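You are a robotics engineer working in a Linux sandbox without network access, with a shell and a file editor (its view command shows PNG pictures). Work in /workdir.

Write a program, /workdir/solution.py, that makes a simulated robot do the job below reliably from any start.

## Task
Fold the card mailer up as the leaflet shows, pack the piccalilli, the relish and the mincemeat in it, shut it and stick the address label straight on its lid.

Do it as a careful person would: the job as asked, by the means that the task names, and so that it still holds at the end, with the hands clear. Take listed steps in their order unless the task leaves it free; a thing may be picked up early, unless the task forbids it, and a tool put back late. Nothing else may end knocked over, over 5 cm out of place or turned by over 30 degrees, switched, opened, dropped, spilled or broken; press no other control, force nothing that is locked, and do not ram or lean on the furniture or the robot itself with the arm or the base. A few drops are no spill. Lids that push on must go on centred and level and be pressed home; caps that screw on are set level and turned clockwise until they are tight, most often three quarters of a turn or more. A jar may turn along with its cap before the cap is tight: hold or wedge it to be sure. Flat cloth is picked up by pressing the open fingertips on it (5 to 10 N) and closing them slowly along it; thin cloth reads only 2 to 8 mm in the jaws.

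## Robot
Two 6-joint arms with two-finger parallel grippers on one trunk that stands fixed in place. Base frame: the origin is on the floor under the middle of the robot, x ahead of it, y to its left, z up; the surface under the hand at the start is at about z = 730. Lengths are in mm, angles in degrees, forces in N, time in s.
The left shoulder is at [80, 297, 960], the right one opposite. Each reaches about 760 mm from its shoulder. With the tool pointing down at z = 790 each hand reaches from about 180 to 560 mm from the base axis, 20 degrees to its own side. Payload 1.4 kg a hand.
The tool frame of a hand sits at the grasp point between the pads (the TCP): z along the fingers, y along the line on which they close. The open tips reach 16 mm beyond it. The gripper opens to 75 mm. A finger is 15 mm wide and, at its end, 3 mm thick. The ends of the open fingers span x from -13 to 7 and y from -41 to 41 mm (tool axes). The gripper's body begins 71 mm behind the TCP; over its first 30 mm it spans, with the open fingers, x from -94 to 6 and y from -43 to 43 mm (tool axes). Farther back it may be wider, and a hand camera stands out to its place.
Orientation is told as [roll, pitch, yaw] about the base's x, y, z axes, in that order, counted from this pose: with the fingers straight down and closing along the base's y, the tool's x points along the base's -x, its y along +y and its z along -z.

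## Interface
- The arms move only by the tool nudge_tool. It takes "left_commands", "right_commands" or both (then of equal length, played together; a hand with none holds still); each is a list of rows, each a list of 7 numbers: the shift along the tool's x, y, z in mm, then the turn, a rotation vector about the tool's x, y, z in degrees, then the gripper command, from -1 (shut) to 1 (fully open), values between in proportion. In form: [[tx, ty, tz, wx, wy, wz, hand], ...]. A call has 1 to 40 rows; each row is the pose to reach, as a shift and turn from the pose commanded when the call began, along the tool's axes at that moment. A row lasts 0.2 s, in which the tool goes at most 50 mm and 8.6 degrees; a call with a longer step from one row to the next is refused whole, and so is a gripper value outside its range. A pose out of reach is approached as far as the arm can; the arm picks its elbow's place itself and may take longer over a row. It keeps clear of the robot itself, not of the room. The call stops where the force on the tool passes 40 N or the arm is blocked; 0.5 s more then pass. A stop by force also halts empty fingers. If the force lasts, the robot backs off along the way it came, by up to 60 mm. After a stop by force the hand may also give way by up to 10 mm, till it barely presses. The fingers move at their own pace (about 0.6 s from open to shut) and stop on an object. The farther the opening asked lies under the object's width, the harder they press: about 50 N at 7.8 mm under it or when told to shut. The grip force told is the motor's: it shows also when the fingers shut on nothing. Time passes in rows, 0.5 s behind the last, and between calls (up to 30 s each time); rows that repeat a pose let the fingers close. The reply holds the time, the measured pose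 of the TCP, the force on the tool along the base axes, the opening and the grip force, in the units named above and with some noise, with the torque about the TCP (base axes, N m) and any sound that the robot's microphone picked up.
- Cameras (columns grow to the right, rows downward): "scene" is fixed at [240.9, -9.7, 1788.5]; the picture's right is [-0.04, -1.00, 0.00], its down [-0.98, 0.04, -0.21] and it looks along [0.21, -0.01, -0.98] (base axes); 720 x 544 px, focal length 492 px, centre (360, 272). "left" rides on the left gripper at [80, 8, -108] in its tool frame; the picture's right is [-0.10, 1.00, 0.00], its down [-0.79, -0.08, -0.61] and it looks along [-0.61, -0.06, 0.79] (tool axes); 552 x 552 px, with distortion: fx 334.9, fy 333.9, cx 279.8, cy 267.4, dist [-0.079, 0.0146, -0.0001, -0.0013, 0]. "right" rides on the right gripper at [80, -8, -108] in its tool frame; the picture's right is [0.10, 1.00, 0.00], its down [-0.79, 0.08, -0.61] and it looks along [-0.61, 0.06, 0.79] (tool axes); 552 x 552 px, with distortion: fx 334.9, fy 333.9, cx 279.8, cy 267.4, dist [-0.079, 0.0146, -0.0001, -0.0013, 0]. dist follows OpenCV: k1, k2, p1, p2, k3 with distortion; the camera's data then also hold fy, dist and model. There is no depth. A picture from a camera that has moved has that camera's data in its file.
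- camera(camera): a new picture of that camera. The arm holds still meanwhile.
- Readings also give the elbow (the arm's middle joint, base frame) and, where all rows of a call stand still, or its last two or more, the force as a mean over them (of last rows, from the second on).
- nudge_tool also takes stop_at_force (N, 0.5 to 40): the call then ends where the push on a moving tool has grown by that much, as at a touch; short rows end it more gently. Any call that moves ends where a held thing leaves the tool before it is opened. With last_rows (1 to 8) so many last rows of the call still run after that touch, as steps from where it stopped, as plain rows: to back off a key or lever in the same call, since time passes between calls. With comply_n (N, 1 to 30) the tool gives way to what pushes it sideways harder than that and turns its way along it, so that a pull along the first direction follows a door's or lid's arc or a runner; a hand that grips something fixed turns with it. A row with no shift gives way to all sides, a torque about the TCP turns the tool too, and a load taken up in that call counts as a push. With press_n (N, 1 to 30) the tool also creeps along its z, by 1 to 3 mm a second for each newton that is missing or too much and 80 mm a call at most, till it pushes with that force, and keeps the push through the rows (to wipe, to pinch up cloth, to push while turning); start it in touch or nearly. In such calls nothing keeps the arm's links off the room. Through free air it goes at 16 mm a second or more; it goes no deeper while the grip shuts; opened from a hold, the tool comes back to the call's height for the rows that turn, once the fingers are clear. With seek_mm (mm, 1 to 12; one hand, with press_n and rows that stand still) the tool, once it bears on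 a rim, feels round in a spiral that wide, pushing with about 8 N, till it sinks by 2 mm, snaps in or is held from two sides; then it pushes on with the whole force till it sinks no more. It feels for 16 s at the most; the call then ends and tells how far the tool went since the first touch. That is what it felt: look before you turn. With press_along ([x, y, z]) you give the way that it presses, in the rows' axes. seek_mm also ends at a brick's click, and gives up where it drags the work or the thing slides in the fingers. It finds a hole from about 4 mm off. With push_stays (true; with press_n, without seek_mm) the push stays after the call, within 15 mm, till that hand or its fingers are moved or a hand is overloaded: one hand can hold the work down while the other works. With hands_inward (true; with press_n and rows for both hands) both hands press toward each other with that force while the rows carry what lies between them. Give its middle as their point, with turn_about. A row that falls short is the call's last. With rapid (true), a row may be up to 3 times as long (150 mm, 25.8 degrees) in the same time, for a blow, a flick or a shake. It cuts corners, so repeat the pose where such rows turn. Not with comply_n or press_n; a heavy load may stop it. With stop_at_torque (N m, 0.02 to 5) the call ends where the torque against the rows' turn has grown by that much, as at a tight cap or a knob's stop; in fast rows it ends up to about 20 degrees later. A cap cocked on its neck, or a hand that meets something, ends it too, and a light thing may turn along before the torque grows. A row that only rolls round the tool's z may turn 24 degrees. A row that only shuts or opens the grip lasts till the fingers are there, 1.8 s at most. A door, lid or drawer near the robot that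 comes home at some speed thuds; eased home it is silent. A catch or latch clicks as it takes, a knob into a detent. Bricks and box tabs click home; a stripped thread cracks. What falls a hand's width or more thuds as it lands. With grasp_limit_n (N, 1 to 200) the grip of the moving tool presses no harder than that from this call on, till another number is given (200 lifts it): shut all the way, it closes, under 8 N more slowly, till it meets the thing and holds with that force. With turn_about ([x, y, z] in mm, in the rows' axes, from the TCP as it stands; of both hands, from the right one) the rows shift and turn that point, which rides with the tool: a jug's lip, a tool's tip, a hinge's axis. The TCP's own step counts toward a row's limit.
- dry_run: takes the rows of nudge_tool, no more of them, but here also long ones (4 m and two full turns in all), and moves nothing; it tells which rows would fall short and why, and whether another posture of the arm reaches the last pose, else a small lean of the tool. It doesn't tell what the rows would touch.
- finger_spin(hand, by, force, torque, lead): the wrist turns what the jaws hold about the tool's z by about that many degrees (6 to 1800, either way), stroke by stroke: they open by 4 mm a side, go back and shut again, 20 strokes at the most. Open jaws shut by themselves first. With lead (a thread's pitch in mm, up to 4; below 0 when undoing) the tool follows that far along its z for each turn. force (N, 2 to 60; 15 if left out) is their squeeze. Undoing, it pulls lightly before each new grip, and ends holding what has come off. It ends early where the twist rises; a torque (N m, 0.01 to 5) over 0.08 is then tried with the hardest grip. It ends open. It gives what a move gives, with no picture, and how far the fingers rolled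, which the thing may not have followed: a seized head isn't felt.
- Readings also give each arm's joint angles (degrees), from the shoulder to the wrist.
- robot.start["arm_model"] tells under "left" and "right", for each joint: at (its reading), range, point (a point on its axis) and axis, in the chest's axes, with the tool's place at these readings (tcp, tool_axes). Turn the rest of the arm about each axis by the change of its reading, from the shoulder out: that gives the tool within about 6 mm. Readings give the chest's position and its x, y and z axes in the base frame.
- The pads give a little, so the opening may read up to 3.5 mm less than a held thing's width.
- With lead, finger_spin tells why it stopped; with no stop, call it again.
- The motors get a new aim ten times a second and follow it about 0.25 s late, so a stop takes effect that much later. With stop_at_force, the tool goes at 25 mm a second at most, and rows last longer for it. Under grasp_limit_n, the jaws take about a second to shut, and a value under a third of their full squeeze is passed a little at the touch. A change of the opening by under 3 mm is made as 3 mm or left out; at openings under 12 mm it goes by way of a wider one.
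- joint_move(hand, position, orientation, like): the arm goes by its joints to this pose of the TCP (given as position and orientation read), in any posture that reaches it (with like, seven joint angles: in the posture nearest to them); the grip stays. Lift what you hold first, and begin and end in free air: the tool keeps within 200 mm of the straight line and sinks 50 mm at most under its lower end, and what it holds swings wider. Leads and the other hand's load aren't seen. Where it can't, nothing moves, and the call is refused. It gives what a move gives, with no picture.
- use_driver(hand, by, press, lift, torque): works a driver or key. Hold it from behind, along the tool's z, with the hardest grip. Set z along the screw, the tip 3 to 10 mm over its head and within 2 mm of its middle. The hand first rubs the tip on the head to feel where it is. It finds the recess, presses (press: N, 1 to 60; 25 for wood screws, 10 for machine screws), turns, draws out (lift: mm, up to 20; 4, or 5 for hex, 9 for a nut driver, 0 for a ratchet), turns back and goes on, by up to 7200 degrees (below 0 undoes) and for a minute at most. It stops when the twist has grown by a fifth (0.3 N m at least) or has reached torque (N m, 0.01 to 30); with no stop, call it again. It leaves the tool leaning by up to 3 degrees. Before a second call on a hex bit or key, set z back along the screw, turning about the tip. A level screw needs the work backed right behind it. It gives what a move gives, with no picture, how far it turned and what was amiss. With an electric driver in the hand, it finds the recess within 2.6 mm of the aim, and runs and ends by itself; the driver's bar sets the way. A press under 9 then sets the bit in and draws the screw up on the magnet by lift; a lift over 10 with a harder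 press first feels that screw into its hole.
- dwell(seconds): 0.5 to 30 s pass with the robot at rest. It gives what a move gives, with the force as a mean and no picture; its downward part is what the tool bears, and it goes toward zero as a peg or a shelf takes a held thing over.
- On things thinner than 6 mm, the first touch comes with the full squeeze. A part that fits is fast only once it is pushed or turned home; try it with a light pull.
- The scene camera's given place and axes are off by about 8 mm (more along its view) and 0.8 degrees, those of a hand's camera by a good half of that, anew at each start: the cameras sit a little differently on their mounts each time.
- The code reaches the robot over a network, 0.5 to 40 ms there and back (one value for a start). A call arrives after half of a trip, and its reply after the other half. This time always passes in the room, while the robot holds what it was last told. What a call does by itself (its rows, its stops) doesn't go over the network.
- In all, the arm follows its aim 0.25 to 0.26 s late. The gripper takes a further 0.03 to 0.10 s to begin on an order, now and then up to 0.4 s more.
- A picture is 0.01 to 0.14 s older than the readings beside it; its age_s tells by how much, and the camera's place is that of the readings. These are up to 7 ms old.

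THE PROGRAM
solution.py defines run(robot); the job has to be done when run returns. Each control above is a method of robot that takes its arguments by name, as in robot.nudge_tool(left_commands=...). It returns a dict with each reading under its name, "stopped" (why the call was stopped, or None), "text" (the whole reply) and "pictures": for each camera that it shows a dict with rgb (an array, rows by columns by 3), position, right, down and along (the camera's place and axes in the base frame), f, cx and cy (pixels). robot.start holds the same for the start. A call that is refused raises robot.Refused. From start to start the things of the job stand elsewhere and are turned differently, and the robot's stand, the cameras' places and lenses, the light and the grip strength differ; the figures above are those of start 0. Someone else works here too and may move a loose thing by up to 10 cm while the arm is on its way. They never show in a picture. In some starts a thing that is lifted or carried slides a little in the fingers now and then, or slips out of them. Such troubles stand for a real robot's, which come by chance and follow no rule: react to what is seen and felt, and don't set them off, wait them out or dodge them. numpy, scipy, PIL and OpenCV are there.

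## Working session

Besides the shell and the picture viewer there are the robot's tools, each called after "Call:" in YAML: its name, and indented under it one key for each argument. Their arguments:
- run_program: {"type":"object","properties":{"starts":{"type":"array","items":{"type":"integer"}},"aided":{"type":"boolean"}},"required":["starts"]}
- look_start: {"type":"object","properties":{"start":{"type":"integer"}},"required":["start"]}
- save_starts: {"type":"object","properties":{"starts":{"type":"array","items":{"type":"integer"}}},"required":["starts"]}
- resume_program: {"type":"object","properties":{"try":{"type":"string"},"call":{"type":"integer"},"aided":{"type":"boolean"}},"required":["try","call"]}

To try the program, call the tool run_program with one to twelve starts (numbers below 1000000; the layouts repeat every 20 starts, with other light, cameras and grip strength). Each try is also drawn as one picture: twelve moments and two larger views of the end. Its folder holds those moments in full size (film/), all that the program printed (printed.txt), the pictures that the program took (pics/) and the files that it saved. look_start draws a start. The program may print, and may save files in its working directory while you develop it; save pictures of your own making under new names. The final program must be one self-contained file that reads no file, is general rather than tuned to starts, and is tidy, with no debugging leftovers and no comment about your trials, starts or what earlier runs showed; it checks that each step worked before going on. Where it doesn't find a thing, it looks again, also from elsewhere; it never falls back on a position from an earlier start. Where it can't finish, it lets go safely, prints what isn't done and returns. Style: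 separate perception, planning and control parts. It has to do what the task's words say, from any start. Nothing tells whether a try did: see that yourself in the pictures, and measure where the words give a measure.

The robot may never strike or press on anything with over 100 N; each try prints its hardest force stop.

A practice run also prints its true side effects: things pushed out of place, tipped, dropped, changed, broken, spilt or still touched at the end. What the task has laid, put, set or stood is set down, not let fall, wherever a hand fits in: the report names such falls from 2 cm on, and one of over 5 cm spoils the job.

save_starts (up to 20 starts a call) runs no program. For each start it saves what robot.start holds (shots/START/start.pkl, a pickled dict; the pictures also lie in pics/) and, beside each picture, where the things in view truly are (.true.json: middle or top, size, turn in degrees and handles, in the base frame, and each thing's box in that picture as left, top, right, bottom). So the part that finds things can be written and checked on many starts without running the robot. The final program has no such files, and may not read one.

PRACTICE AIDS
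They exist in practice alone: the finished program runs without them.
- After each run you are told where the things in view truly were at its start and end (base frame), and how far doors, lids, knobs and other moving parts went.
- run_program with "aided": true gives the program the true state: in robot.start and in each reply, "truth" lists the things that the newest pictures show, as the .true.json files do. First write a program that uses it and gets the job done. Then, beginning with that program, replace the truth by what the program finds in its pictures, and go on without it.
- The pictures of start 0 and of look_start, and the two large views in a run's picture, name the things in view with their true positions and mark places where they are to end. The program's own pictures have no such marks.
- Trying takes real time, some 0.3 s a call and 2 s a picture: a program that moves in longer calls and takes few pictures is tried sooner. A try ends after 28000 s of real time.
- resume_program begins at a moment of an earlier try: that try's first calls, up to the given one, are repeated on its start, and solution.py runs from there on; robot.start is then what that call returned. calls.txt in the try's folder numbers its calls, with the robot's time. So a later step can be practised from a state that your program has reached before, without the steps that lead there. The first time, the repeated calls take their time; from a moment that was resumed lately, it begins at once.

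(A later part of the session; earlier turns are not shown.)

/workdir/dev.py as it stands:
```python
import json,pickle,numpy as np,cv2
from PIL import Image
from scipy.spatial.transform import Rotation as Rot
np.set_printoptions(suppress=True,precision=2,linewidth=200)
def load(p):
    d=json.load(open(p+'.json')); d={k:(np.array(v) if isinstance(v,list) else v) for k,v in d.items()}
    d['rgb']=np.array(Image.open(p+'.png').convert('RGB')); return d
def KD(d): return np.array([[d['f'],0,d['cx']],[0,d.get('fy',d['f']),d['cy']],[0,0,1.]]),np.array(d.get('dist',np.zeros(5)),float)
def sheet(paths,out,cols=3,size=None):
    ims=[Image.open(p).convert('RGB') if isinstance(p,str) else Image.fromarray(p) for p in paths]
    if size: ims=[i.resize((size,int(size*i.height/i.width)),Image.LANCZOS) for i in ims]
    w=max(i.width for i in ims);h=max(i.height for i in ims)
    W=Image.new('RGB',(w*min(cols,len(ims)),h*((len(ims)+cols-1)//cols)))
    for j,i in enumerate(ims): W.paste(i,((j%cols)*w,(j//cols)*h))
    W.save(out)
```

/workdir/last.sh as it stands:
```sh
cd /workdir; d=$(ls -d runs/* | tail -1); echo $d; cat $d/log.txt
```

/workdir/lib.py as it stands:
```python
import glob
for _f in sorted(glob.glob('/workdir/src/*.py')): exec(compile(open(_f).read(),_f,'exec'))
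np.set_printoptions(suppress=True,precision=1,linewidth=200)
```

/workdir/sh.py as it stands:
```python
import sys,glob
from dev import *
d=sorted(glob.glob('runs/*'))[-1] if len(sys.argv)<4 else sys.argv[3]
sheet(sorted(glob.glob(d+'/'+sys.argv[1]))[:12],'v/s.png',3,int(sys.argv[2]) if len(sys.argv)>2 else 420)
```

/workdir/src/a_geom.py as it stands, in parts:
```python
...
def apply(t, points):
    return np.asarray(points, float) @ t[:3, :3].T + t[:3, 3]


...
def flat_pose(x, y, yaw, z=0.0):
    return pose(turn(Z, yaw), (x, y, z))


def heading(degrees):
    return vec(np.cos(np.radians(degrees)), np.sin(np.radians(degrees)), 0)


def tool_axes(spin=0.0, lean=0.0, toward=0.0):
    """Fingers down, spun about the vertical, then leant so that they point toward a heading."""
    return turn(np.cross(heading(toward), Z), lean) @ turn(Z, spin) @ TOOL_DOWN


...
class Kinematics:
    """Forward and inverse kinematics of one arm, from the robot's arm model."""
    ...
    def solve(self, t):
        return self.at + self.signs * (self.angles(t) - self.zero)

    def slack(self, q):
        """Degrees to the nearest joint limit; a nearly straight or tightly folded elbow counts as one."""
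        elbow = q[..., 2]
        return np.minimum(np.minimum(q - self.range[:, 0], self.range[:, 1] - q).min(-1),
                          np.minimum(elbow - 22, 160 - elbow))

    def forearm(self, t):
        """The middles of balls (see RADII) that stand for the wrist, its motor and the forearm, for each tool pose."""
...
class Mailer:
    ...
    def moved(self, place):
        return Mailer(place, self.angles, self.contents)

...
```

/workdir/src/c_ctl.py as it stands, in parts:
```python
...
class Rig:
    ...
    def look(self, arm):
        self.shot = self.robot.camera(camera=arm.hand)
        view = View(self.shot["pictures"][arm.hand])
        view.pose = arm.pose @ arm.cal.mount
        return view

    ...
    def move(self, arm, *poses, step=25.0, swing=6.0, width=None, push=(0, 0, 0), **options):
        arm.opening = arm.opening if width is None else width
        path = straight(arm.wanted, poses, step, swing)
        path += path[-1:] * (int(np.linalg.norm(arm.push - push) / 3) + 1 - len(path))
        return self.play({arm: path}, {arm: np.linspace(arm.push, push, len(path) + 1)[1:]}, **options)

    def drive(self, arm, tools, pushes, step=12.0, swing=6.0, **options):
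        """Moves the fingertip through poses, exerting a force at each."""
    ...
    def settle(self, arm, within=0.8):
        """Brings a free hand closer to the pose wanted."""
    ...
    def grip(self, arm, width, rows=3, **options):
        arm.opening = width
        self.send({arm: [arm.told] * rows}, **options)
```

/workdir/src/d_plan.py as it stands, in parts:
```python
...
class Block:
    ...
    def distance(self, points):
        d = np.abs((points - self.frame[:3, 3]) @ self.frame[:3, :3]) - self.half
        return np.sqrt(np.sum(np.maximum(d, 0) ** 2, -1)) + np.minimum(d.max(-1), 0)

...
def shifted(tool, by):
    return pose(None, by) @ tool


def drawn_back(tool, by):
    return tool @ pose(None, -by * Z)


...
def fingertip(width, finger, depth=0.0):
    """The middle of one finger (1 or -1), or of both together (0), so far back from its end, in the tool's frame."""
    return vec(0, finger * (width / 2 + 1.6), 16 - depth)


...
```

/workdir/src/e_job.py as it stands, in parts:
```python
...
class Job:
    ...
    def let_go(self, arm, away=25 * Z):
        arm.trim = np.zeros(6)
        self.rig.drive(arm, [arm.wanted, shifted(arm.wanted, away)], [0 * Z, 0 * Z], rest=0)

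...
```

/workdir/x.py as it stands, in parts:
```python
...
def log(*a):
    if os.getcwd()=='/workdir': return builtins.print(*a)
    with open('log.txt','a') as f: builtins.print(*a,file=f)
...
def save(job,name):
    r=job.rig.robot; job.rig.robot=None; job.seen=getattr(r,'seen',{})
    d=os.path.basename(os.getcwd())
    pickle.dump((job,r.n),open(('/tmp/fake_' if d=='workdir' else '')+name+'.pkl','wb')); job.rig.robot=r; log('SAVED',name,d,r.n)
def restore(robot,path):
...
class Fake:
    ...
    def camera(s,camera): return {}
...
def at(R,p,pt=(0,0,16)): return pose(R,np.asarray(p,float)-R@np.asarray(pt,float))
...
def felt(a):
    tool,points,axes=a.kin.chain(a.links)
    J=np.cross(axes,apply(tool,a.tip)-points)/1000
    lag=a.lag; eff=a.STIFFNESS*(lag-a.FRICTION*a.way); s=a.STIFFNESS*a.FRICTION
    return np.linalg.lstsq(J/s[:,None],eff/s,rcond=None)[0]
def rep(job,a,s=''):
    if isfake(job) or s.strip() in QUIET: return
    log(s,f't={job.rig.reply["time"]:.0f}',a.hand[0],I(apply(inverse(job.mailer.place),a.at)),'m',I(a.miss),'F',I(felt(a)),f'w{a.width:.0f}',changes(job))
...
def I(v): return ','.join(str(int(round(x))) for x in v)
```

View /workdir/v/s.png

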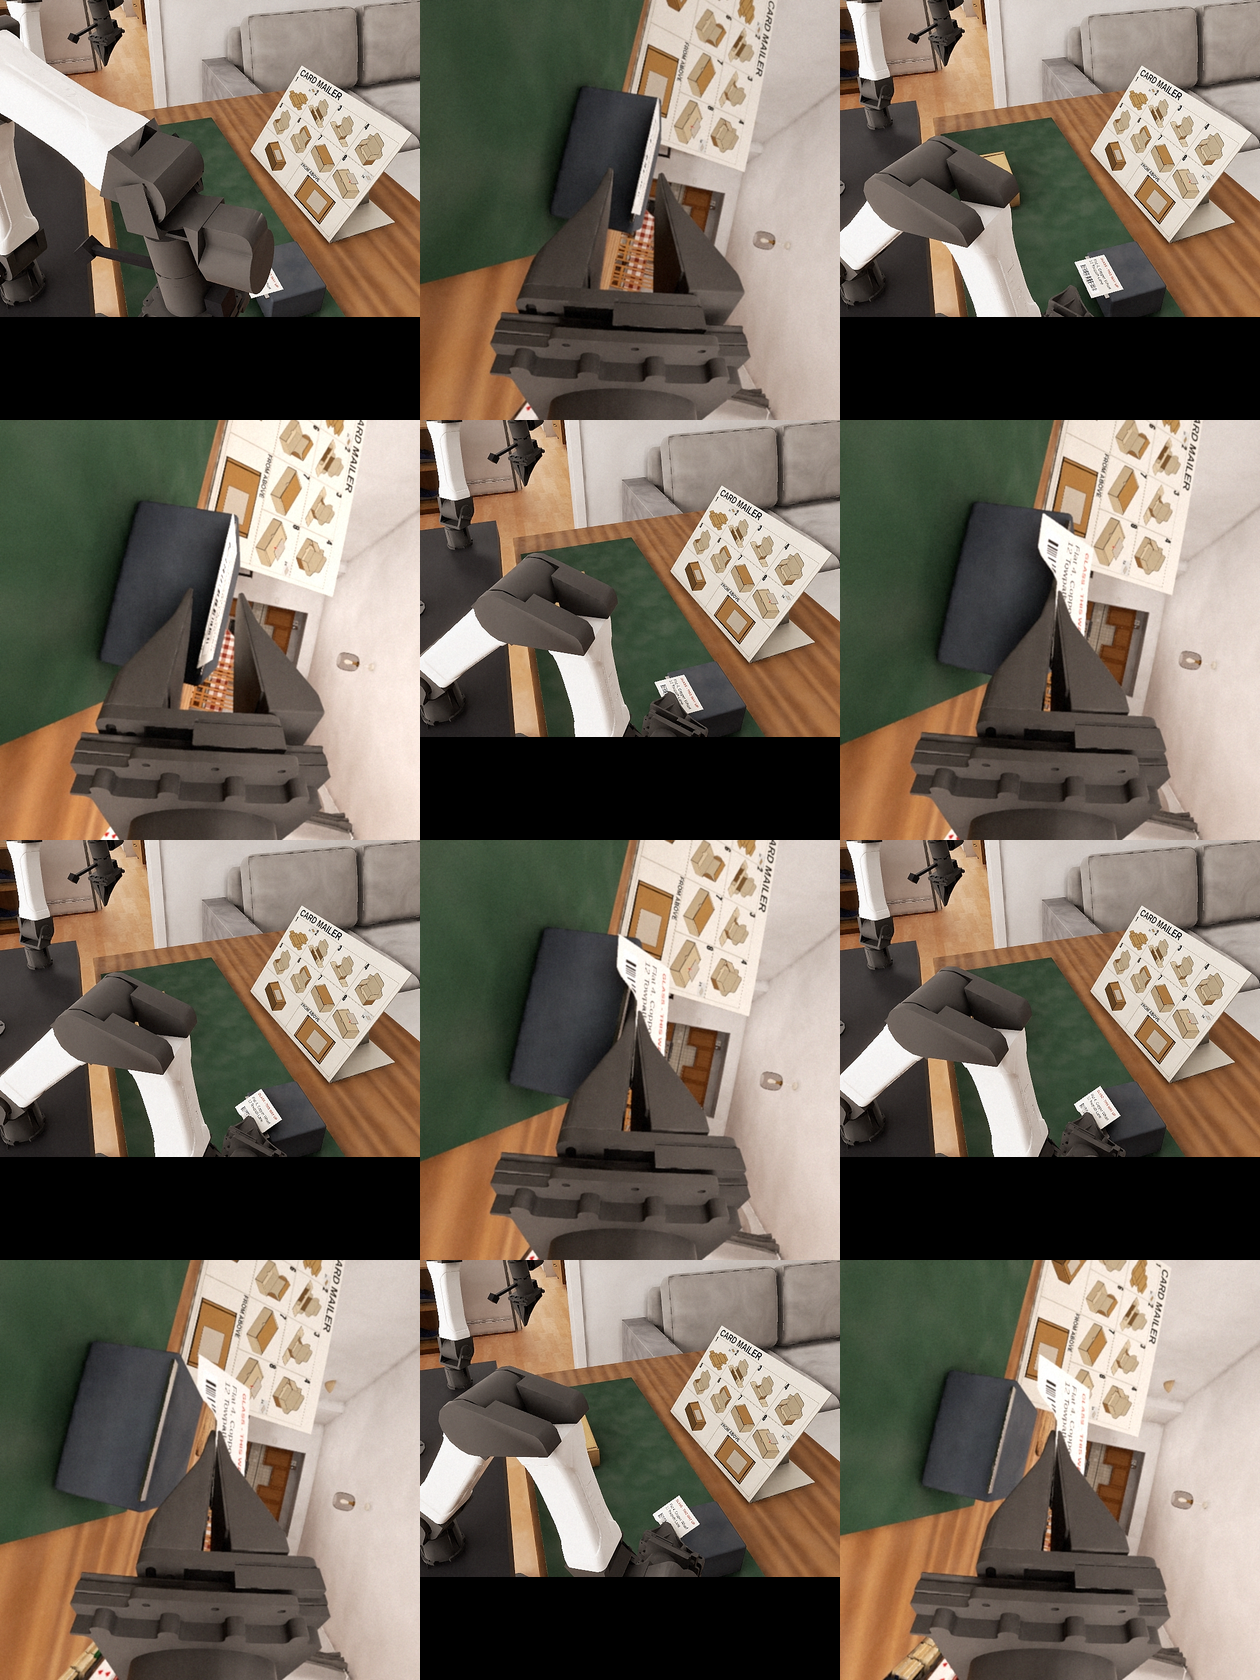

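```bash
cd /workdir && ls runs/075_start2/pics | grep png | tr '\n' ' '; python - <<'E'
from dev import *
import glob
P=sorted(glob.glob('runs/075_start2/pics/*.png'))
sc=[p for p in P if 'scene' in p]; ri=[p for p in P if 'right' in p]
ims=[np.array(Image.open(p).convert('RGB').crop((360,380,520,540)).resize((480,480),Image.LANCZOS)) for p in (sc[2],sc[3],sc[-1])]
ims+=[np.array(Image.open(p).convert('RGB').crop((200,110,400,310)).resize((480,480),Image.LANCZOS)) for p in (ri[1],ri[2],ri[-1])]
sheet(ims,'v/s.png')
E
```

```text
492_scene.png 497_right.png 498_scene.png 503_right.png 504_scene.png 506_right.png 507_scene.png 509_right.png 510_scene.png 512_right.png 513_scene.png 515_right.png 516_scene.png 
```

View /workdir/v/s.png

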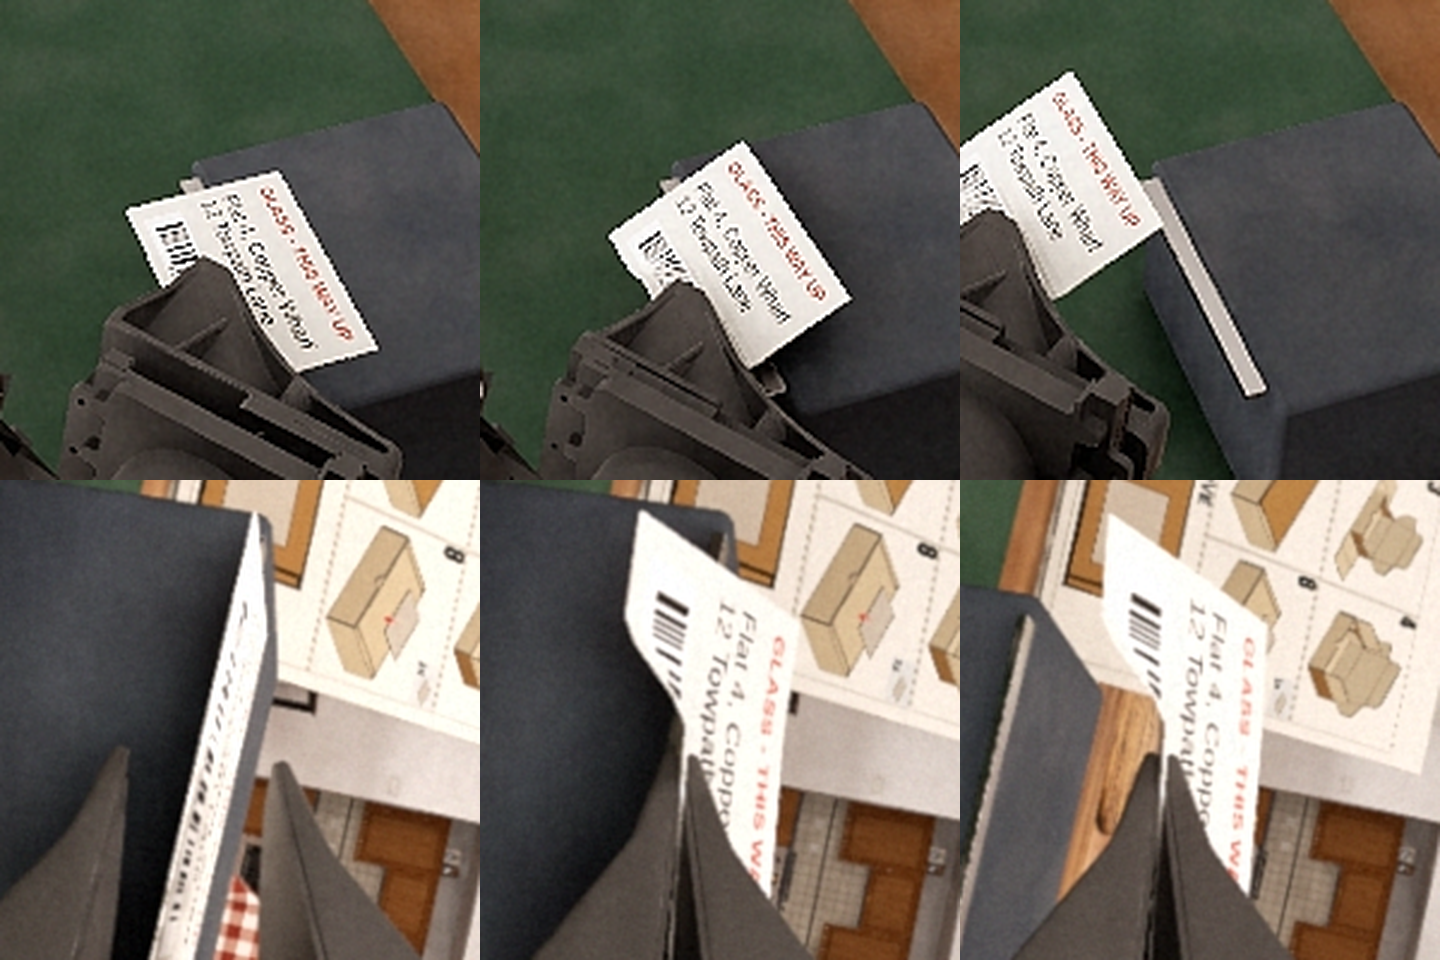

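```bash
cd /workdir && cat > solution.py <<'E'
import sys; sys.path.insert(0,'/workdir')
from x import *
def run(robot):
    job=self=restore(robot,'075_start2/at'); rig=job.rig
    arm=job.right; T=arm.wanted; L=job.left
    def lab(s,*arms):
        if robot:
            for a in arms: rig.look(a)
            r=rig.robot.camera(camera='scene'); t=rig.robot.seen['address label']; log(s,I(arm.miss),I(felt(arm)),arm.width,t['centre'],t['yaw'],t['tilt'],t['foot_top_z'])
    T=shifted(T,8*Z); rig.move(arm,T,step=4); rig.settle(arm)
    rig.grip(arm,0); lab('grip',arm)
    rig.move(arm,shifted(T,vec(-5,0,45)),step=5); lab('up')
    # push the box
    P=job.mailer.place; L.tip=fingertip(0,0)
    A=P@at(tool_axes(0,12,0),(-68,0,22)); job.go(L,shifted(A,50*Z),70); rig.move(L,A,step=10); rig.settle(L)
    rig.move(L,shifted(A,100*X),step=6); rig.move(L,shifted(A,85*X),shifted(A,vec(80,0,70))); job.observe()
    if not robot: job.mailer=job.mailer.moved(shifted(P,90*X))
    P=job.mailer.place
    V=P@at(tool_axes(-70,25,-70),(-10,70,130)); job.go(L,V,70); save(job,'got')
    G=shifted(T,apply(P,(0,-20,53))-vec(461,-365,814)); log(arm.kin.slack(arm.cal.solve(G)))
    job.go(arm,shifted(G,45*Z),0,40); rig.settle(arm); lab('over',L)
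    for z in (12,4,-2,-6):
        rig.move(arm,shifted(G,z*Z),step=5); lab(z,L)
    save(job,'down')
    rig.grip(arm,10); lab('open',L)
    rig.move(arm,drawn_back(arm.wanted,35),step=4); lab('back',L)
    save(job,'laid')
if __name__=='__main__': run(None)
E
python solution.py
```

```text
   PLATFORM gap left -6
   PLATFORM gap left 2
SAVED got workdir 447
-3.762325134623353Traceback (most recent call last):
  File "/workdir/solution.py", line 28, in <module>
    if __name__=='__main__': run(None)
                             ~~~^^^^^^
  File "/workdir/solution.py", line 23, in run
    rig.move(arm,shifted(G,z*Z),step=5); lab(z,L)
    ~~~~~~~~^^^^^^^^^^^^^^^^^^^^^^^^^^^
  File "/workdir/src/c_ctl.py", line 210, in move
    return self.play({arm: path}, {arm: np.linspace(arm.push, push, len(path) + 1)[1:]}, **options)
           ~~~~~~~~~^^^^^^^^^^^^^^^^^^^^^^^^^^^^^^^^^^^^^^^^^^^^^^^^^^^^^^^^^^^^^^^^^^^^^^^^^^^^^^^
  File "/workdir/src/c_ctl.py", line 183, in play
    commands = {arm: [arm.command(*aim) for aim in zip(path, pushes[arm])] for arm, path in paths.items()}
                      ~~~~~~~~~~~^^^^^^
  File "/workdir/src/c_ctl.py", line 78, in command
    raise Trouble(f"the {self.hand} hand cannot reach {np.round(tool[:3, 3])}")
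lib.Trouble: the right hand cannot reach [393.  20. 823.]
```

```bash
cd /workdir && cat > t.py <<'E'
from x import *
job=restore(None,'074_start2/shut'); arm=job.right
print('rel',list(range(-70,71,10)))
for pitch in (15,25,35):
    print('pitch',pitch)
    for r in (340,380,420,460,500,540):
        row=[]; b=45
        for rel in range(-70,71,10):
            h=b+rel; R=tool_axes(h-90,90-pitch,h); T=at(R,vec(60,-300,797)+r*heading(b))
            sl=arm.kin.slack(arm.cal.solve(T)); g=(PLATFORM.distance(arm.kin.forearm(T[None]))-Kinematics.RADII).min()
            row.append(f'{sl:3.0f}'+(f'/{g:<3.0f}' if g<20 else '    '))
        print('  ',r,*row)
E
python t.py
```

```text
rel [-70, -60, -50, -40, -30, -20, -10, 0, 10, 20, 30, 40, 50, 60, 70]
pitch 15
   340 -25/-58 -57/-50 -28/-44  -4/-44 -29/-44 -42/-43 -46/-44 -41/-44 -30/-40 -15/-10   3      15      15      13      15    
   380 -34/-43 -53/-44 -18/-44   1/-37 -16/-40 -26/-44 -29/-46 -26/-36 -18/-10  -7       8      23      17      13      14    
   420 -44/-15 -42/-18 -12/-27   4/-33  -5/-41 -13/-39 -16/-25 -14/-5   -8       1      13      27      18      13      13    
   460 -52/13  -34/3    -8/-15   6/-24   4/-21  -3/-11  -5/5    -4       1       9      19      29      20      14      12    
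   500 -59     -28      -6/4     7/0    12/6     6/18    4       5       9      16      26      31      22      15      12    
   540 -59     -24      -4       8      15      14      12      13      17      23      32      32      23      16     -15    
pitch 25
   340 -40/-39 -59/-14 -33/-14 -11/-14  -9/-14 -13/-13 -17/-7  -13/-3   -5/3     0       7      17      24      22      23    
   380 -48/-18 -51/-14 -26/-14  -8/-13  -0/-6   -3/-4   -3/-4   -1/2     3       8      15      24      26      23      23    
   420 -54/0   -45/-2  -22/0    -5/6     7/4     6/2     6/8     8      12      17      24      33      27      23      22    
   460 -59     -40     -19      -3/19    8/15   15/19   15      17      21      26      34      35      28      24      22    
   500 -60     -36     -16      -2       9      17      24      25      30      36      44      37      29      24      22    
   540 -57     -33     -14      -1       9      17      24      30      36      43      47      38      30      25     -14    
pitch 35
   340 -51/2   -54/14  -34/14  -15/14   -6/14   -9/18   -9      -7      -3       3      11      20      30      33      33    
   380 -56/15  -48/15  -29/16  -12/18    2       0      -0       2       6      12      19      28      35      33      32    
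   420 -61     -44     -26     -10       3       9       9      11      15      21      28      37      36      33      32    
   460 -60     -41     -23      -9       4      14      19      21      25      31      38      43      37      34      32    
   500 -57     -38     -22      -7       4      14      23      31      35      41      49      44      38      34      26    
   540 -55     -36     -20      -6       5      14      23      31      39      47      52      45      39      31     -14    
```

```bash
cd /workdir && python - <<'E'
s=open('solution.py').read()
s=s.replace("T=shifted(T,8*Z); rig.move(arm,T,step=4); rig.settle(arm)","T=at(tool_axes(45-90,90-26,45),vec(461-19,-365,814+4)); rig.drive(arm,[T],[0*Z],4,3); rig.settle(arm); lab('at',arm)")
open('solution.py','w').write(s)
E
python solution.py
```

```text
   PLATFORM gap left -6
   PLATFORM gap left 2
SAVED got workdir 447
21.663271783860125
SAVED down workdir 453
SAVED laid workdir 455
```

Call:
resume_program:
  try: "075_start2"
  call: 439
  aided: true

```text
start 2: the program crashed; ended at 1046 s after 45 calls; force stops 0; side effects: jp label is still touched; picture: runs/076_start2/film.png
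truly, at the start (base frame, mm): card mailer middle [347.0, -30.0, 740.0], turned -90.0 degrees; piccalilli middle [340.0, 287.0, 758.0], turned 177.0 degrees; card mailer inside top [351.0, -30.0, 742.0], turned -90.0 degrees; relish middle [282.0, 208.0, 758.0], turned -91.0 degrees; mincemeat middle [600.0, 274.0, 758.0], turned -96.0 degrees; address label middle [461.0, -365.0, 814.0], turned -90.0 degrees; card mailer left inner wall middle [348.0, 147.0, 740.0], turned to -0.0 degrees (shut 90.0, open 0.0); card mailer right outer wall middle [346.0, -147.0, 740.0], turned to 0.0 degrees (shut 90.0, open 0.0); card mailer right front ear middle [270.0, -139.0, 740.0], turned to -0.0 degrees (shut 90.0, open 0.0); card mailer front wall middle [269.0, -29.0, 740.0], turned to 0.0 degrees (shut 90.0, open 0.0); card mailer right wall top middle [346.0, -177.0, 740.0], turned to -0.0 degrees (shut 90.0, open 0.0); card mailer left wall top middle [348.0, 118.0, 740.0], turned to -0.0 degrees (shut 90.0, open 0.0); card mailer right inner wall middle [346.0, -206.0, 740.0], turned to -0.0 degrees (shut 90.0, open 0.0); card mailer right back ear middle [423.0, -140.0, 740.0], turned to 0.0 degrees (shut 90.0, open 0.0); card mailer left outer wall middle [347.0, 88.0, 740.0], turned to 0.0 degrees (shut 90.0, open 0.0); card mailer back wall middle [425.0, -30.0, 740.0], turned to -0.0 degrees (shut 90.0, open 0.0)
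truly, at the end (base frame, mm): card mailer middle [424.0, 44.0, 740.0], turned -94.0 degrees; address label middle [337.0, 29.0, 808.0], turned -90.0 degrees; card mailer front wall middle [372.0, 47.0, 767.0], turned to 89.6 degrees (shut 90.0, open 0.0); card mailer tuck flap middle [375.0, 47.0, 766.0], turned to 88.0 degrees (shut 90.0, open 0.0); card mailer lid middle [424.0, 44.0, 791.0], turned to 91.5 degrees (shut 90.0, open 0.0); card mailer right wall top middle [418.0, -44.0, 793.0], turned to 91.8 degrees (shut 90.0, open 0.0); card mailer right lid wing middle [419.0, -35.0, 772.0], turned to 92.7 degrees (shut 90.0, open 0.0); card mailer right inner wall middle [418.0, -40.0, 768.0], turned to 87.4 degrees (shut 90.0, open 0.0); card mailer left wall top middle [430.0, 131.0, 793.0], turned to 94.1 degrees (shut 90.0, open 0.0); card mailer right outer wall middle [417.0, -47.0, 767.0], turned to 89.5 degrees (shut 90.0, open 0.0); card mailer left front ear middle [400.0, 133.0, 766.0], turned to 89.4 degrees (shut 90.0, open 0.0); parcel project board middle [414.0, -30.0, 734.0], turned -90.0 degrees; card mailer left lid wing middle [430.0, 122.0, 772.0], turned to 92.3 degrees (shut 90.0, open 0.0); card mailer left inner wall middle [430.0, 127.0, 767.0], turned to 85.2 degrees (shut 90.0, open 0.0); card mailer left outer wall middle [430.0, 134.0, 767.0], turned to 89.5 degrees (shut 90.0, open 0.0); card mailer back wall middle [475.0, 40.0, 767.0], turned to 90.9 degrees (shut 90.0, open 0.0)
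truly, parts that move: card mailer left inner wall turns from 90 (shut) to 0 (open) degrees: -0 at the start, -0 to 85.2 on the way, 85.2 at the end; card mailer right outer wall turns from 90 (shut) to 0 (open) degrees: 0 at the start, 0 to 89.5 on the way, 89.5 at the end; card mailer right front ear turns from 90 (shut) to 0 (open) degrees: -0 at the start, -0 to -0 on the way, -0 at the end; card mailer front wall turns from 90 (shut) to 0 (open) degrees: 0 at the start, 0 to 89.6 on the way, 89.6 at the end; card mailer right wall top turns from 90 (shut) to 0 (open) degrees: -0 at the start, -0 to 91.8 on the way, 91.8 at the end; card mailer left wall top turns from 90 (shut) to 0 (open) degrees: -0 at the start, -0 to 94.1 on the way, 94.1 at the end; card mailer right inner wall turns from 90 (shut) to 0 (open) degrees: -0 at the start, -0 to 87.4 on the way, 87.4 at the end; card mailer right back ear turns from 90 (shut) to 0 (open) degrees: 0 at the start, 0 to 0 on the way, 0 at the end
Traceback (most recent call last):
  File "solution.py", line 26, in run
    rig.move(arm,drawn_back(arm.wanted,35),step=4); lab('back',L)
    ~~~~~~~~^^^^^^^^^^^^^^^^^^^^^^^^^^^^^^^^^^^^^^
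  File "/workdir/src/c_ctl.py", line 210, in move
    return self.play({arm: path}, {arm: np.linspace(arm.push, push, len(path) + 1)[1:]}, **options)
           ~~~~~~~~~^^^^^^^^^^^^^^^^^^^^^^^^^^^^^^^^^^^^^^^^^^^^^^^^^^^^^^^^^^^^^^^^^^^^^^^^^^^^^^^
  File "/workdir/src/c_ctl.py", line 183, in play
    commands = {arm: [arm.command(*aim) for aim in zip(path, pushes[arm])] for arm, path in paths.items()}
                      ~~~~~~~~~~~^^^^^^
  File "/workdir/src/c_ctl.py", line 78, in command
    raise Trouble(f"the {self.hand} hand cannot reach {np.round(tool[:3, 3])}")
lib.Trouble: the right hand cannot reach [290.   4. 840.]
```

```bash
cd /workdir && sh last.sh | grep -v "^   [hp]" | cut -c1-220; python sh.py 'pics/*t.png' 420
```

```text
runs/076_start2
at 0,-1,0 0,0,1 26.3 [461.0, -365.0, 818.0] -90.0 0 [814.0, 821.0]
grip -1,-1,3 0,1,-1 0.4 [462.0, -364.0, 824.0] -89.0 19 [811.0, 837.0]
up 1,1,-3 0,0,0 0.4 [458.0, -366.0, 855.0] -89.0 23 [834.0, 877.0]
   call 453 nudge_tool left hand out of reach, approached as far as the arm can: row 1 (row 1: the arm would meet the robot's body; short by 8.0 mm and 1.0 degrees)
observe -1.1 bw=91 liw=85 lwt=94 lid=92 rlw=93 row=90 rwt=92
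SAVED got 076_start2 458
5.533793109635866
over 0,-2,-1 1,1,-1 0.4 [335.0, 27.0, 835.0] -90.0 28 [810.0, 860.0]
   call 466 nudge_tool right hand out of reach, approached as far as the arm can: row 6 (row 6: the arm would meet the robot's body; short by 5.0 mm and 0.0 degrees)
12 0,0,0 0,-1,0 0.4 [338.0, 30.0, 812.0] -90.0 29 [787.0, 837.0]
   call 469 nudge_tool right hand out of reach, approached as far as the arm can: row 1 (row 1: the arm would meet the robot's body; short by 7.0 mm and 1.0 degrees)
4 0,0,0 0,-1,0 0.4 [338.0, 30.0, 813.0] -90.0 29 [788.0, 837.0]
   call 472 nudge_tool right hand out of reach, approached as far as the arm can: row 1 (row 1: the arm would meet the robot's body; short by 6.0 mm and 1.0 degrees)
-2 0,0,0 0,-1,0 0.4 [338.0, 30.0, 813.0] -90.0 29 [788.0, 837.0]
   call 475 nudge_tool right hand out of reach, approached as far as the arm can: row 1 (row 1: the arm would meet the robot's body; short by 6.0 mm and 1.0 degrees)
-6 0,0,0 0,-1,0 0.4 [338.0, 30.0, 813.0] -90.0 29 [788.0, 837.0]
SAVED down 076_start2 477
open 0,0,0 0,-1,0 10.3 [337.0, 29.0, 808.0] -90.0 30 [782.0, 834.0]
```

View /workdir/v/s.png

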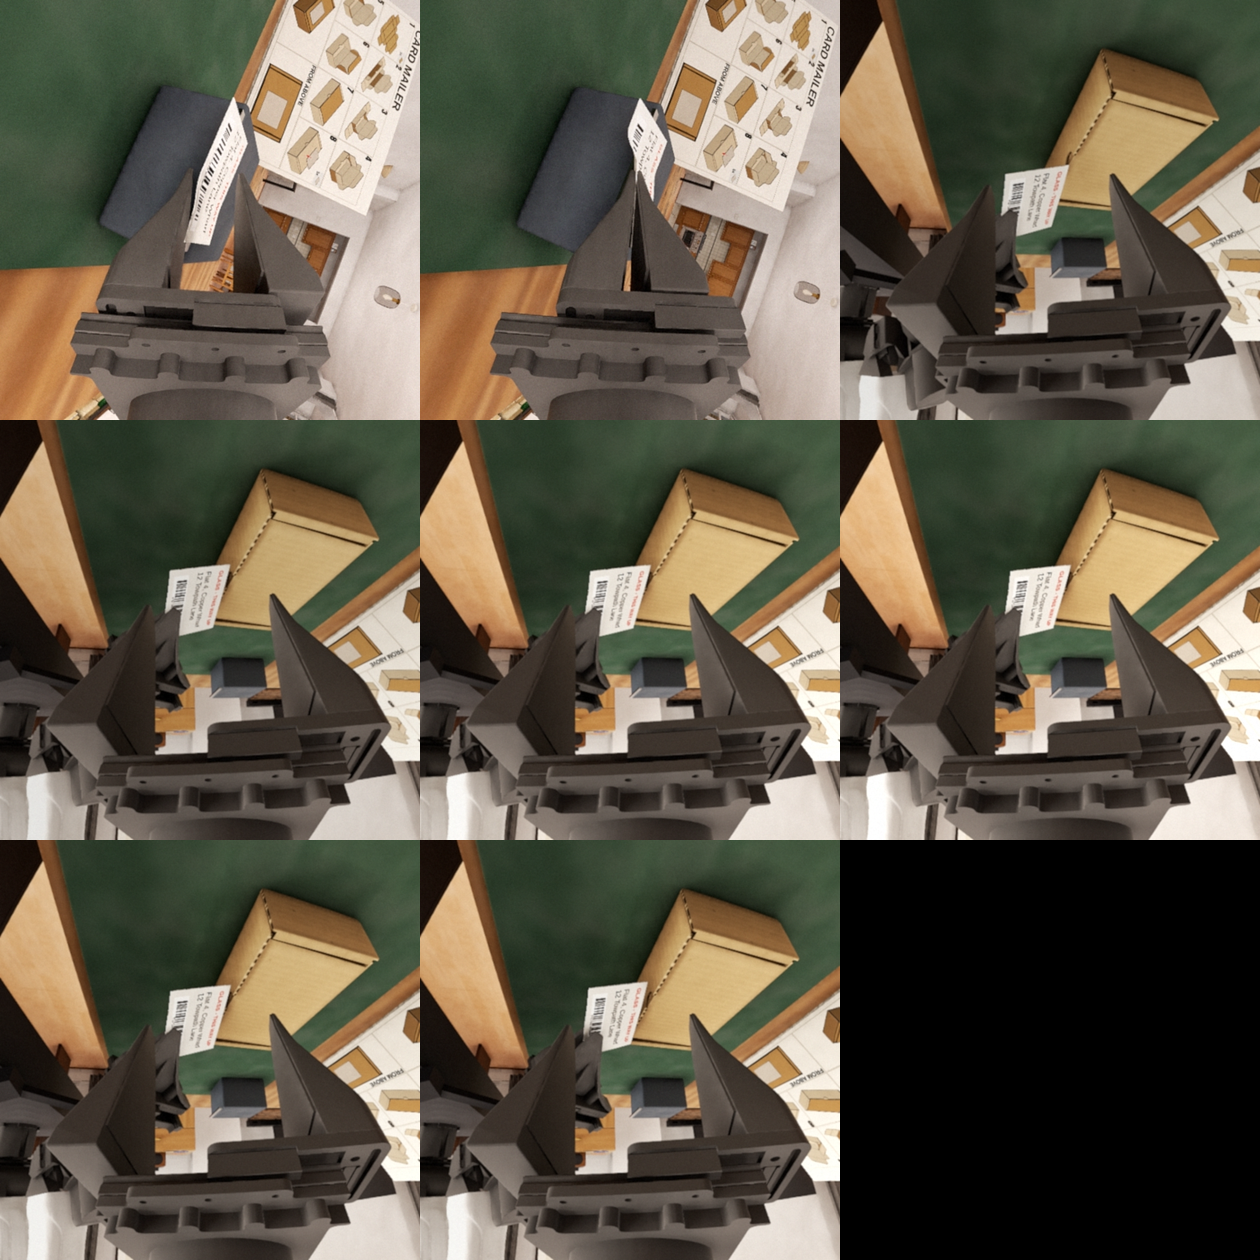

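```bash
cd /workdir && cat > solution.py <<'E'
import sys; sys.path.insert(0,'/workdir')
from x import *
def run(robot):
    job=self=restore(robot,'076_start2/got'); rig=job.rig
    arm=job.right; L=job.left
    def lab(s,*arms):
        if robot:
            for a in arms: rig.look(a)
            t=rig.robot.seen['address label']; log(s,I(arm.miss),I(felt(arm)),arm.width,t['centre'],t['yaw'],t['tilt'],t['foot_top_z'],rig.robot.seen['M']['centre'])
    T=at(tool_axes(45-90,90-26,45),vec(-19,0,0))
    job.mailer=job.mailer.moved(flat_pose(424,44,-4,CARD_Z)); P=job.mailer.place
    G=P@shifted(T,vec(0,-20,53)); log(arm.kin.slack(arm.cal.solve(G)))
    V=P@at(tool_axes(-70,25,-70),(20,60,110)); job.go(L,V,70)
    job.go(arm,shifted(G,45*Z),0,40); rig.settle(arm); lab('over',L)
    for z in (28,20,12,5):
        rig.move(arm,shifted(G,z*Z),step=4); lab(z,L)
    save(job,'down')
    rig.grip(arm,8); lab('open',L)
    H=P@at(tool_axes(-70,25,-70),(18,5,55)); rig.move(L,shifted(H,25*Z),width=0); rig.drive(L,[H,H],[-Z,-8*Z],5); lab('press',L); rep(job,L)
    save(job,'press')
    rig.move(arm,shifted(arm.wanted,-14*heading(30)+3*Z),step=3); lab('back',L)
    rig.move(arm,shifted(arm.wanted,-24*heading(30)+3*Z),step=4); lab('back',L)
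    job.let_go(L); rig.move(L,V,width=70); lab('off',L,arm)
    save(job,'laid')
if __name__=='__main__': run(None)
E
python solution.py
```

```text
19.918034543526062
SAVED down workdir 465
SAVED press workdir 468
SAVED laid workdir 472
```

Call:
resume_program:
  try: "076_start2"
  call: 458
  aided: true

```text
start 2: the program ran to its end; ended at 1060 s after 27 calls; force stops 0; side effects: none; picture: runs/077_start2/film.png
truly, at the start (base frame, mm): card mailer middle [347.0, -30.0, 740.0], turned -90.0 degrees; piccalilli middle [340.0, 287.0, 758.0], turned 177.0 degrees; card mailer inside top [351.0, -30.0, 742.0], turned -90.0 degrees; relish middle [282.0, 208.0, 758.0], turned -91.0 degrees; mincemeat middle [600.0, 274.0, 758.0], turned -96.0 degrees; address label middle [461.0, -365.0, 814.0], turned -90.0 degrees; card mailer left inner wall middle [348.0, 147.0, 740.0], turned to -0.0 degrees (shut 90.0, open 0.0); card mailer right outer wall middle [346.0, -147.0, 740.0], turned to 0.0 degrees (shut 90.0, open 0.0); card mailer right front ear middle [270.0, -139.0, 740.0], turned to -0.0 degrees (shut 90.0, open 0.0); card mailer front wall middle [269.0, -29.0, 740.0], turned to 0.0 degrees (shut 90.0, open 0.0); card mailer right wall top middle [346.0, -177.0, 740.0], turned to -0.0 degrees (shut 90.0, open 0.0); card mailer left wall top middle [348.0, 118.0, 740.0], turned to -0.0 degrees (shut 90.0, open 0.0); card mailer right inner wall middle [346.0, -206.0, 740.0], turned to -0.0 degrees (shut 90.0, open 0.0); card mailer right back ear middle [423.0, -140.0, 740.0], turned to 0.0 degrees (shut 90.0, open 0.0); card mailer left outer wall middle [347.0, 88.0, 740.0], turned to 0.0 degrees (shut 90.0, open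 0.0); card mailer back wall middle [425.0, -30.0, 740.0], turned to -0.0 degrees (shut 90.0, open 0.0)
truly, at the end (base frame, mm): card mailer middle [424.0, 44.0, 740.0], turned -94.0 degrees; address label middle [426.0, 27.0, 794.0], turned -96.0 degrees; card mailer right front ear middle [388.0, -42.0, 766.0], turned to 89.4 degrees (shut 90.0, open 0.0); card mailer front wall middle [372.0, 47.0, 767.0], turned to 89.3 degrees (shut 90.0, open 0.0); card mailer tuck flap middle [375.0, 47.0, 766.0], turned to 88.0 degrees (shut 90.0, open 0.0); card mailer right wall top middle [418.0, -44.0, 793.0], turned to 91.8 degrees (shut 90.0, open 0.0); card mailer left wall top middle [430.0, 131.0, 793.0], turned to 94.1 degrees (shut 90.0, open 0.0); card mailer right lid wing middle [419.0, -35.0, 772.0], turned to 92.7 degrees (shut 90.0, open 0.0); card mailer right inner wall middle [418.0, -40.0, 768.0], turned to 87.4 degrees (shut 90.0, open 0.0); card mailer right outer wall middle [418.0, -47.0, 767.0], turned to 89.5 degrees (shut 90.0, open 0.0); card mailer lid middle [424.0, 43.0, 791.0], turned to 91.5 degrees (shut 90.0, open 0.0); card mailer left lid wing middle [430.0, 122.0, 772.0], turned to 92.3 degrees (shut 90.0, open 0.0); parcel project board middle [414.0, -30.0, 734.0], turned -90.0 degrees; card mailer left inner wall middle [430.0, 127.0, 767.0], turned to 85.2 degrees (shut 90.0, open 0.0); card mailer left outer wall middle [430.0, 134.0, 767.0], turned to 89.5 degrees (shut 90.0, open 0.0); card mailer back wall middle [475.0, 40.0, 767.0], turned to 91.1 degrees (shut 90.0, open 0.0)
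truly, parts that move: card mailer left inner wall turns from 90 (shut) to 0 (open) degrees: -0 at the start, -0 to 85.2 on the way, 85.2 at the end; card mailer right outer wall turns from 90 (shut) to 0 (open) degrees: 0 at the start, 0 to 89.5 on the way, 89.5 at the end; card mailer right front ear turns from 90 (shut) to 0 (open) degrees: -0 at the start, -0 to 89.4 on the way, 89.4 at the end; card mailer front wall turns from 90 (shut) to 0 (open) degrees: 0 at the start, 0 to 89.6 on the way, 89.3 at the end; card mailer right wall top turns from 90 (shut) to 0 (open) degrees: -0 at the start, -0 to 91.8 on the way, 91.8 at the end; card mailer left wall top turns from 90 (shut) to 0 (open) degrees: -0 at the start, -0 to 94.1 on the way, 94.1 at the end; card mailer right inner wall turns from 90 (shut) to 0 (open) degrees: -0 at the start, -0 to 87.4 on the way, 87.4 at the end; card mailer right back ear turns from 90 (shut) to 0 (open) degrees: 0 at the start, 0 to 0 on the way, 0 at the end
```

```bash
cd /workdir && sh last.sh | grep -v "^   [hp]" | cut -c1-220; python sh.py 'pics/*t.png' 420
```

```text
runs/077_start2
19.918034543526062
over 0,1,1 -1,-2,1 0.4 [424.0, 25.0, 834.0] -93.0 28 [810.0, 858.0] [335.0, 50.0, 740.0]
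28 1,2,4 -1,-2,1 0.4 [426.0, 26.0, 819.0] -93.0 28 [795.0, 843.0] [335.0, 50.0, 740.0]
20 2,3,4 -1,-2,1 0.4 [428.0, 27.0, 815.0] -93.0 26 [794.0, 836.0] [335.0, 50.0, 740.0]
12 2,3,5 -1,-2,1 0.4 [428.0, 28.0, 811.0] -93.0 21 [794.0, 828.0] [335.0, 50.0, 740.0]
5 2,3,5 -1,-2,1 0.4 [428.0, 28.0, 807.0] -93.0 19 [794.0, 821.0] [335.0, 50.0, 740.0]
SAVED down 077_start2 472
open 2,2,5 -1,-1,1 8.6 [427.0, 28.0, 805.0] -94.0 16 [794.0, 816.0] [335.0, 50.0, 740.0]
press 2,2,5 -1,-1,0 8.6 [427.0, 28.0, 805.0] -94.0 15 [793.0, 816.0] [335.0, 50.0, 740.0]
 t=1053 l 15,5,55 m -3,0,0 F 0,0,-8 w0 bw=91 fw=89 liw=85 llw=92 low=90 lwt=94 lid=92 rwt=92 tf=88
SAVED press 077_start2 477
back -1,-2,-4 0,0,0 8.6 [426.0, 27.0, 800.0] -95.0 12 [793.0, 807.0] [335.0, 50.0, 740.0]
back -2,-2,-4 0,0,0 8.6 [426.0, 27.0, 800.0] -95.0 12 [793.0, 806.0] [335.0, 50.0, 740.0]
off -2,-2,-4 0,0,0 8.6 [426.0, 27.0, 794.0] -96.0 1 [792.0, 795.0] [424.0, 44.0, 740.0]
SAVED laid 077_start2 485
```

View /workdir/v/s.png

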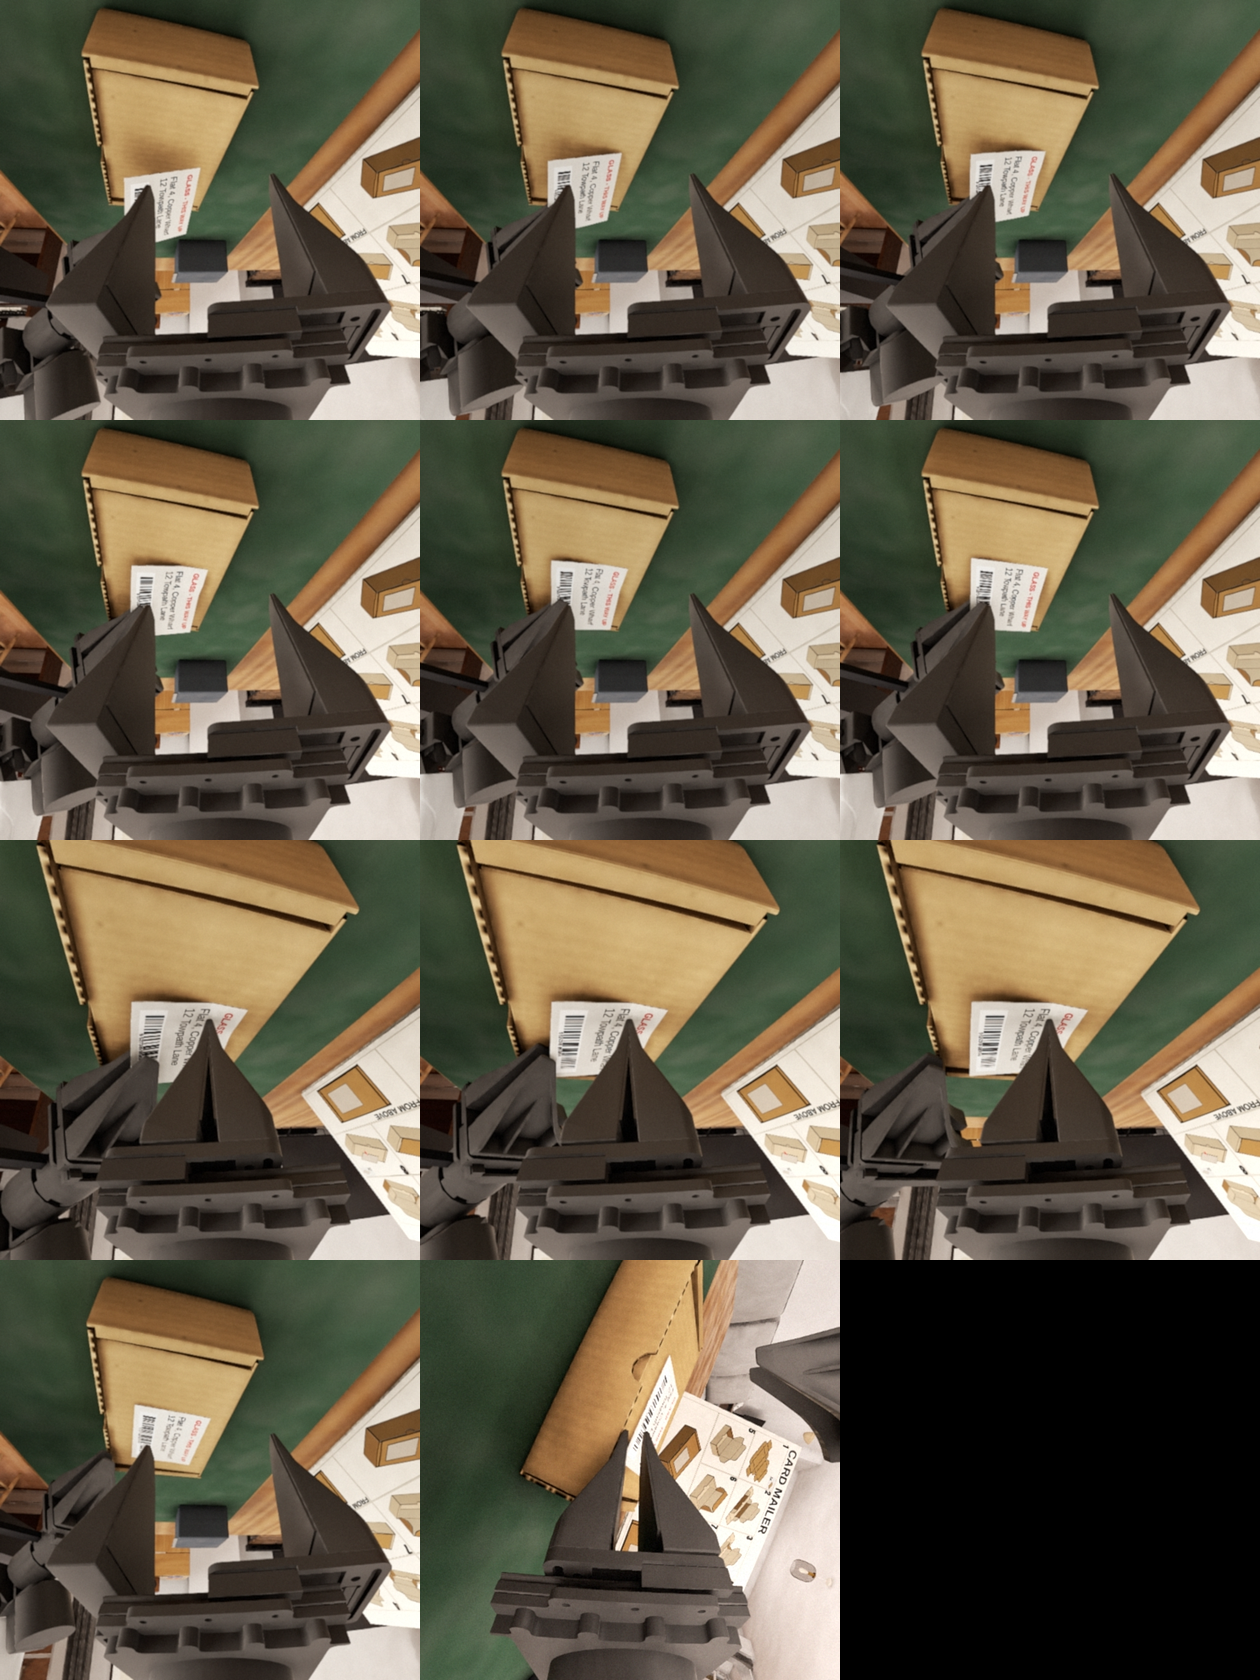

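```bash
cd /workdir && python - <<'E'
from dev import *
import glob,collections
names=collections.Counter()
for s in range(20):
    seen={}
    for f in glob.glob(f'shots/{s}/pics/*.true.json'):
        d=json.load(open(f)); d=d if isinstance(d,list) else d.get('things',d)
        for t in d: seen[t['name']]=t
    names.update(n for n in seen if 'card mailer' not in n)
    m=seen['card mailer']['centre']
    print(s,[int(v) for v in m[:2]],[(int(seen[n]['centre'][0]-m[0]),int(seen[n]['centre'][1]-m[1]),seen[n]['tilt']) if n in seen else None for n in ('piccalilli','relish','mincemeat')])
print(names)
sheet([f'shots/{s}/pics/000_scene.png' for s in range(20)],'v/s.png',4,400)
E
```

```text
0 [388, 18] [(-45, 263, 0), (90, 341, 0), (274, 316, 21)]
1 [290, -125] [(-78, 243, 0), (-74, 319, 0), (241, 330, 0)]
2 [347, -30] [(-7, 317, 0), (-65, 238, 0), (253, 304, 0)]
3 [349, -8] [(-89, 210, 0), (96, 339, 0), (258, 327, 0)]
4 [308, -75] [(-3, 267, 0), (-71, 279, 0), (235, 364, 0)]
5 [295, -37] [(-24, 293, 0), (-29, 363, 0), (180, 288, 0)]
6 [386, -10] [(-63, 322, 0), (95, 339, 0), (243, 340, 0)]
7 [357, 18] [(-27, 355, 0), (91, 340, 0), (177, 290, 0)]
8 [341, -46] [(-57, 291, 0), (-34, 365, 0), (248, 290, 0)]
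9 [339, -49] [(-58, 343, 0), (-97, 239, 0), (223, 372, 0)]
10 [391, -155] [(-73, 184, 0), (-32, 296, 0), (234, 340, 0)]
11 [402, -32] [(-34, 327, 0), (95, 339, 0), (232, 355, 0)]
12 [445, -100] [(-76, 254, 0), (1, 266, 0), (277, 293, 19)]
13 [344, -69] [(-71, 316, 0), (-10, 390, 0), (232, 339, 0)]
14 [351, -105] [(-61, 337, 0), (87, 445, 18), (248, 330, 0)]
15 [401, 23] [(-95, 241, 0), (-62, 323, 0), (181, 287, 0)]
16 [285, -53] [(-40, 350, 0), (-76, 239, 0), (230, 335, 0)]
17 [386, 6] [(-78, 255, 0), (100, 197, 0), (271, 328, 20)]
18 [342, -103] [(-95, 185, 0), (13, 273, 0), (235, 330, 0)]
19 [349, -146] [(-34, 253, 0), (-25, 362, 0), (277, 298, 22)]
Counter({'piccalilli': 20, 'relish': 20, 'mincemeat': 20, 'address label': 20, 'parcel project board': 16, 'label feeder': 2})
```

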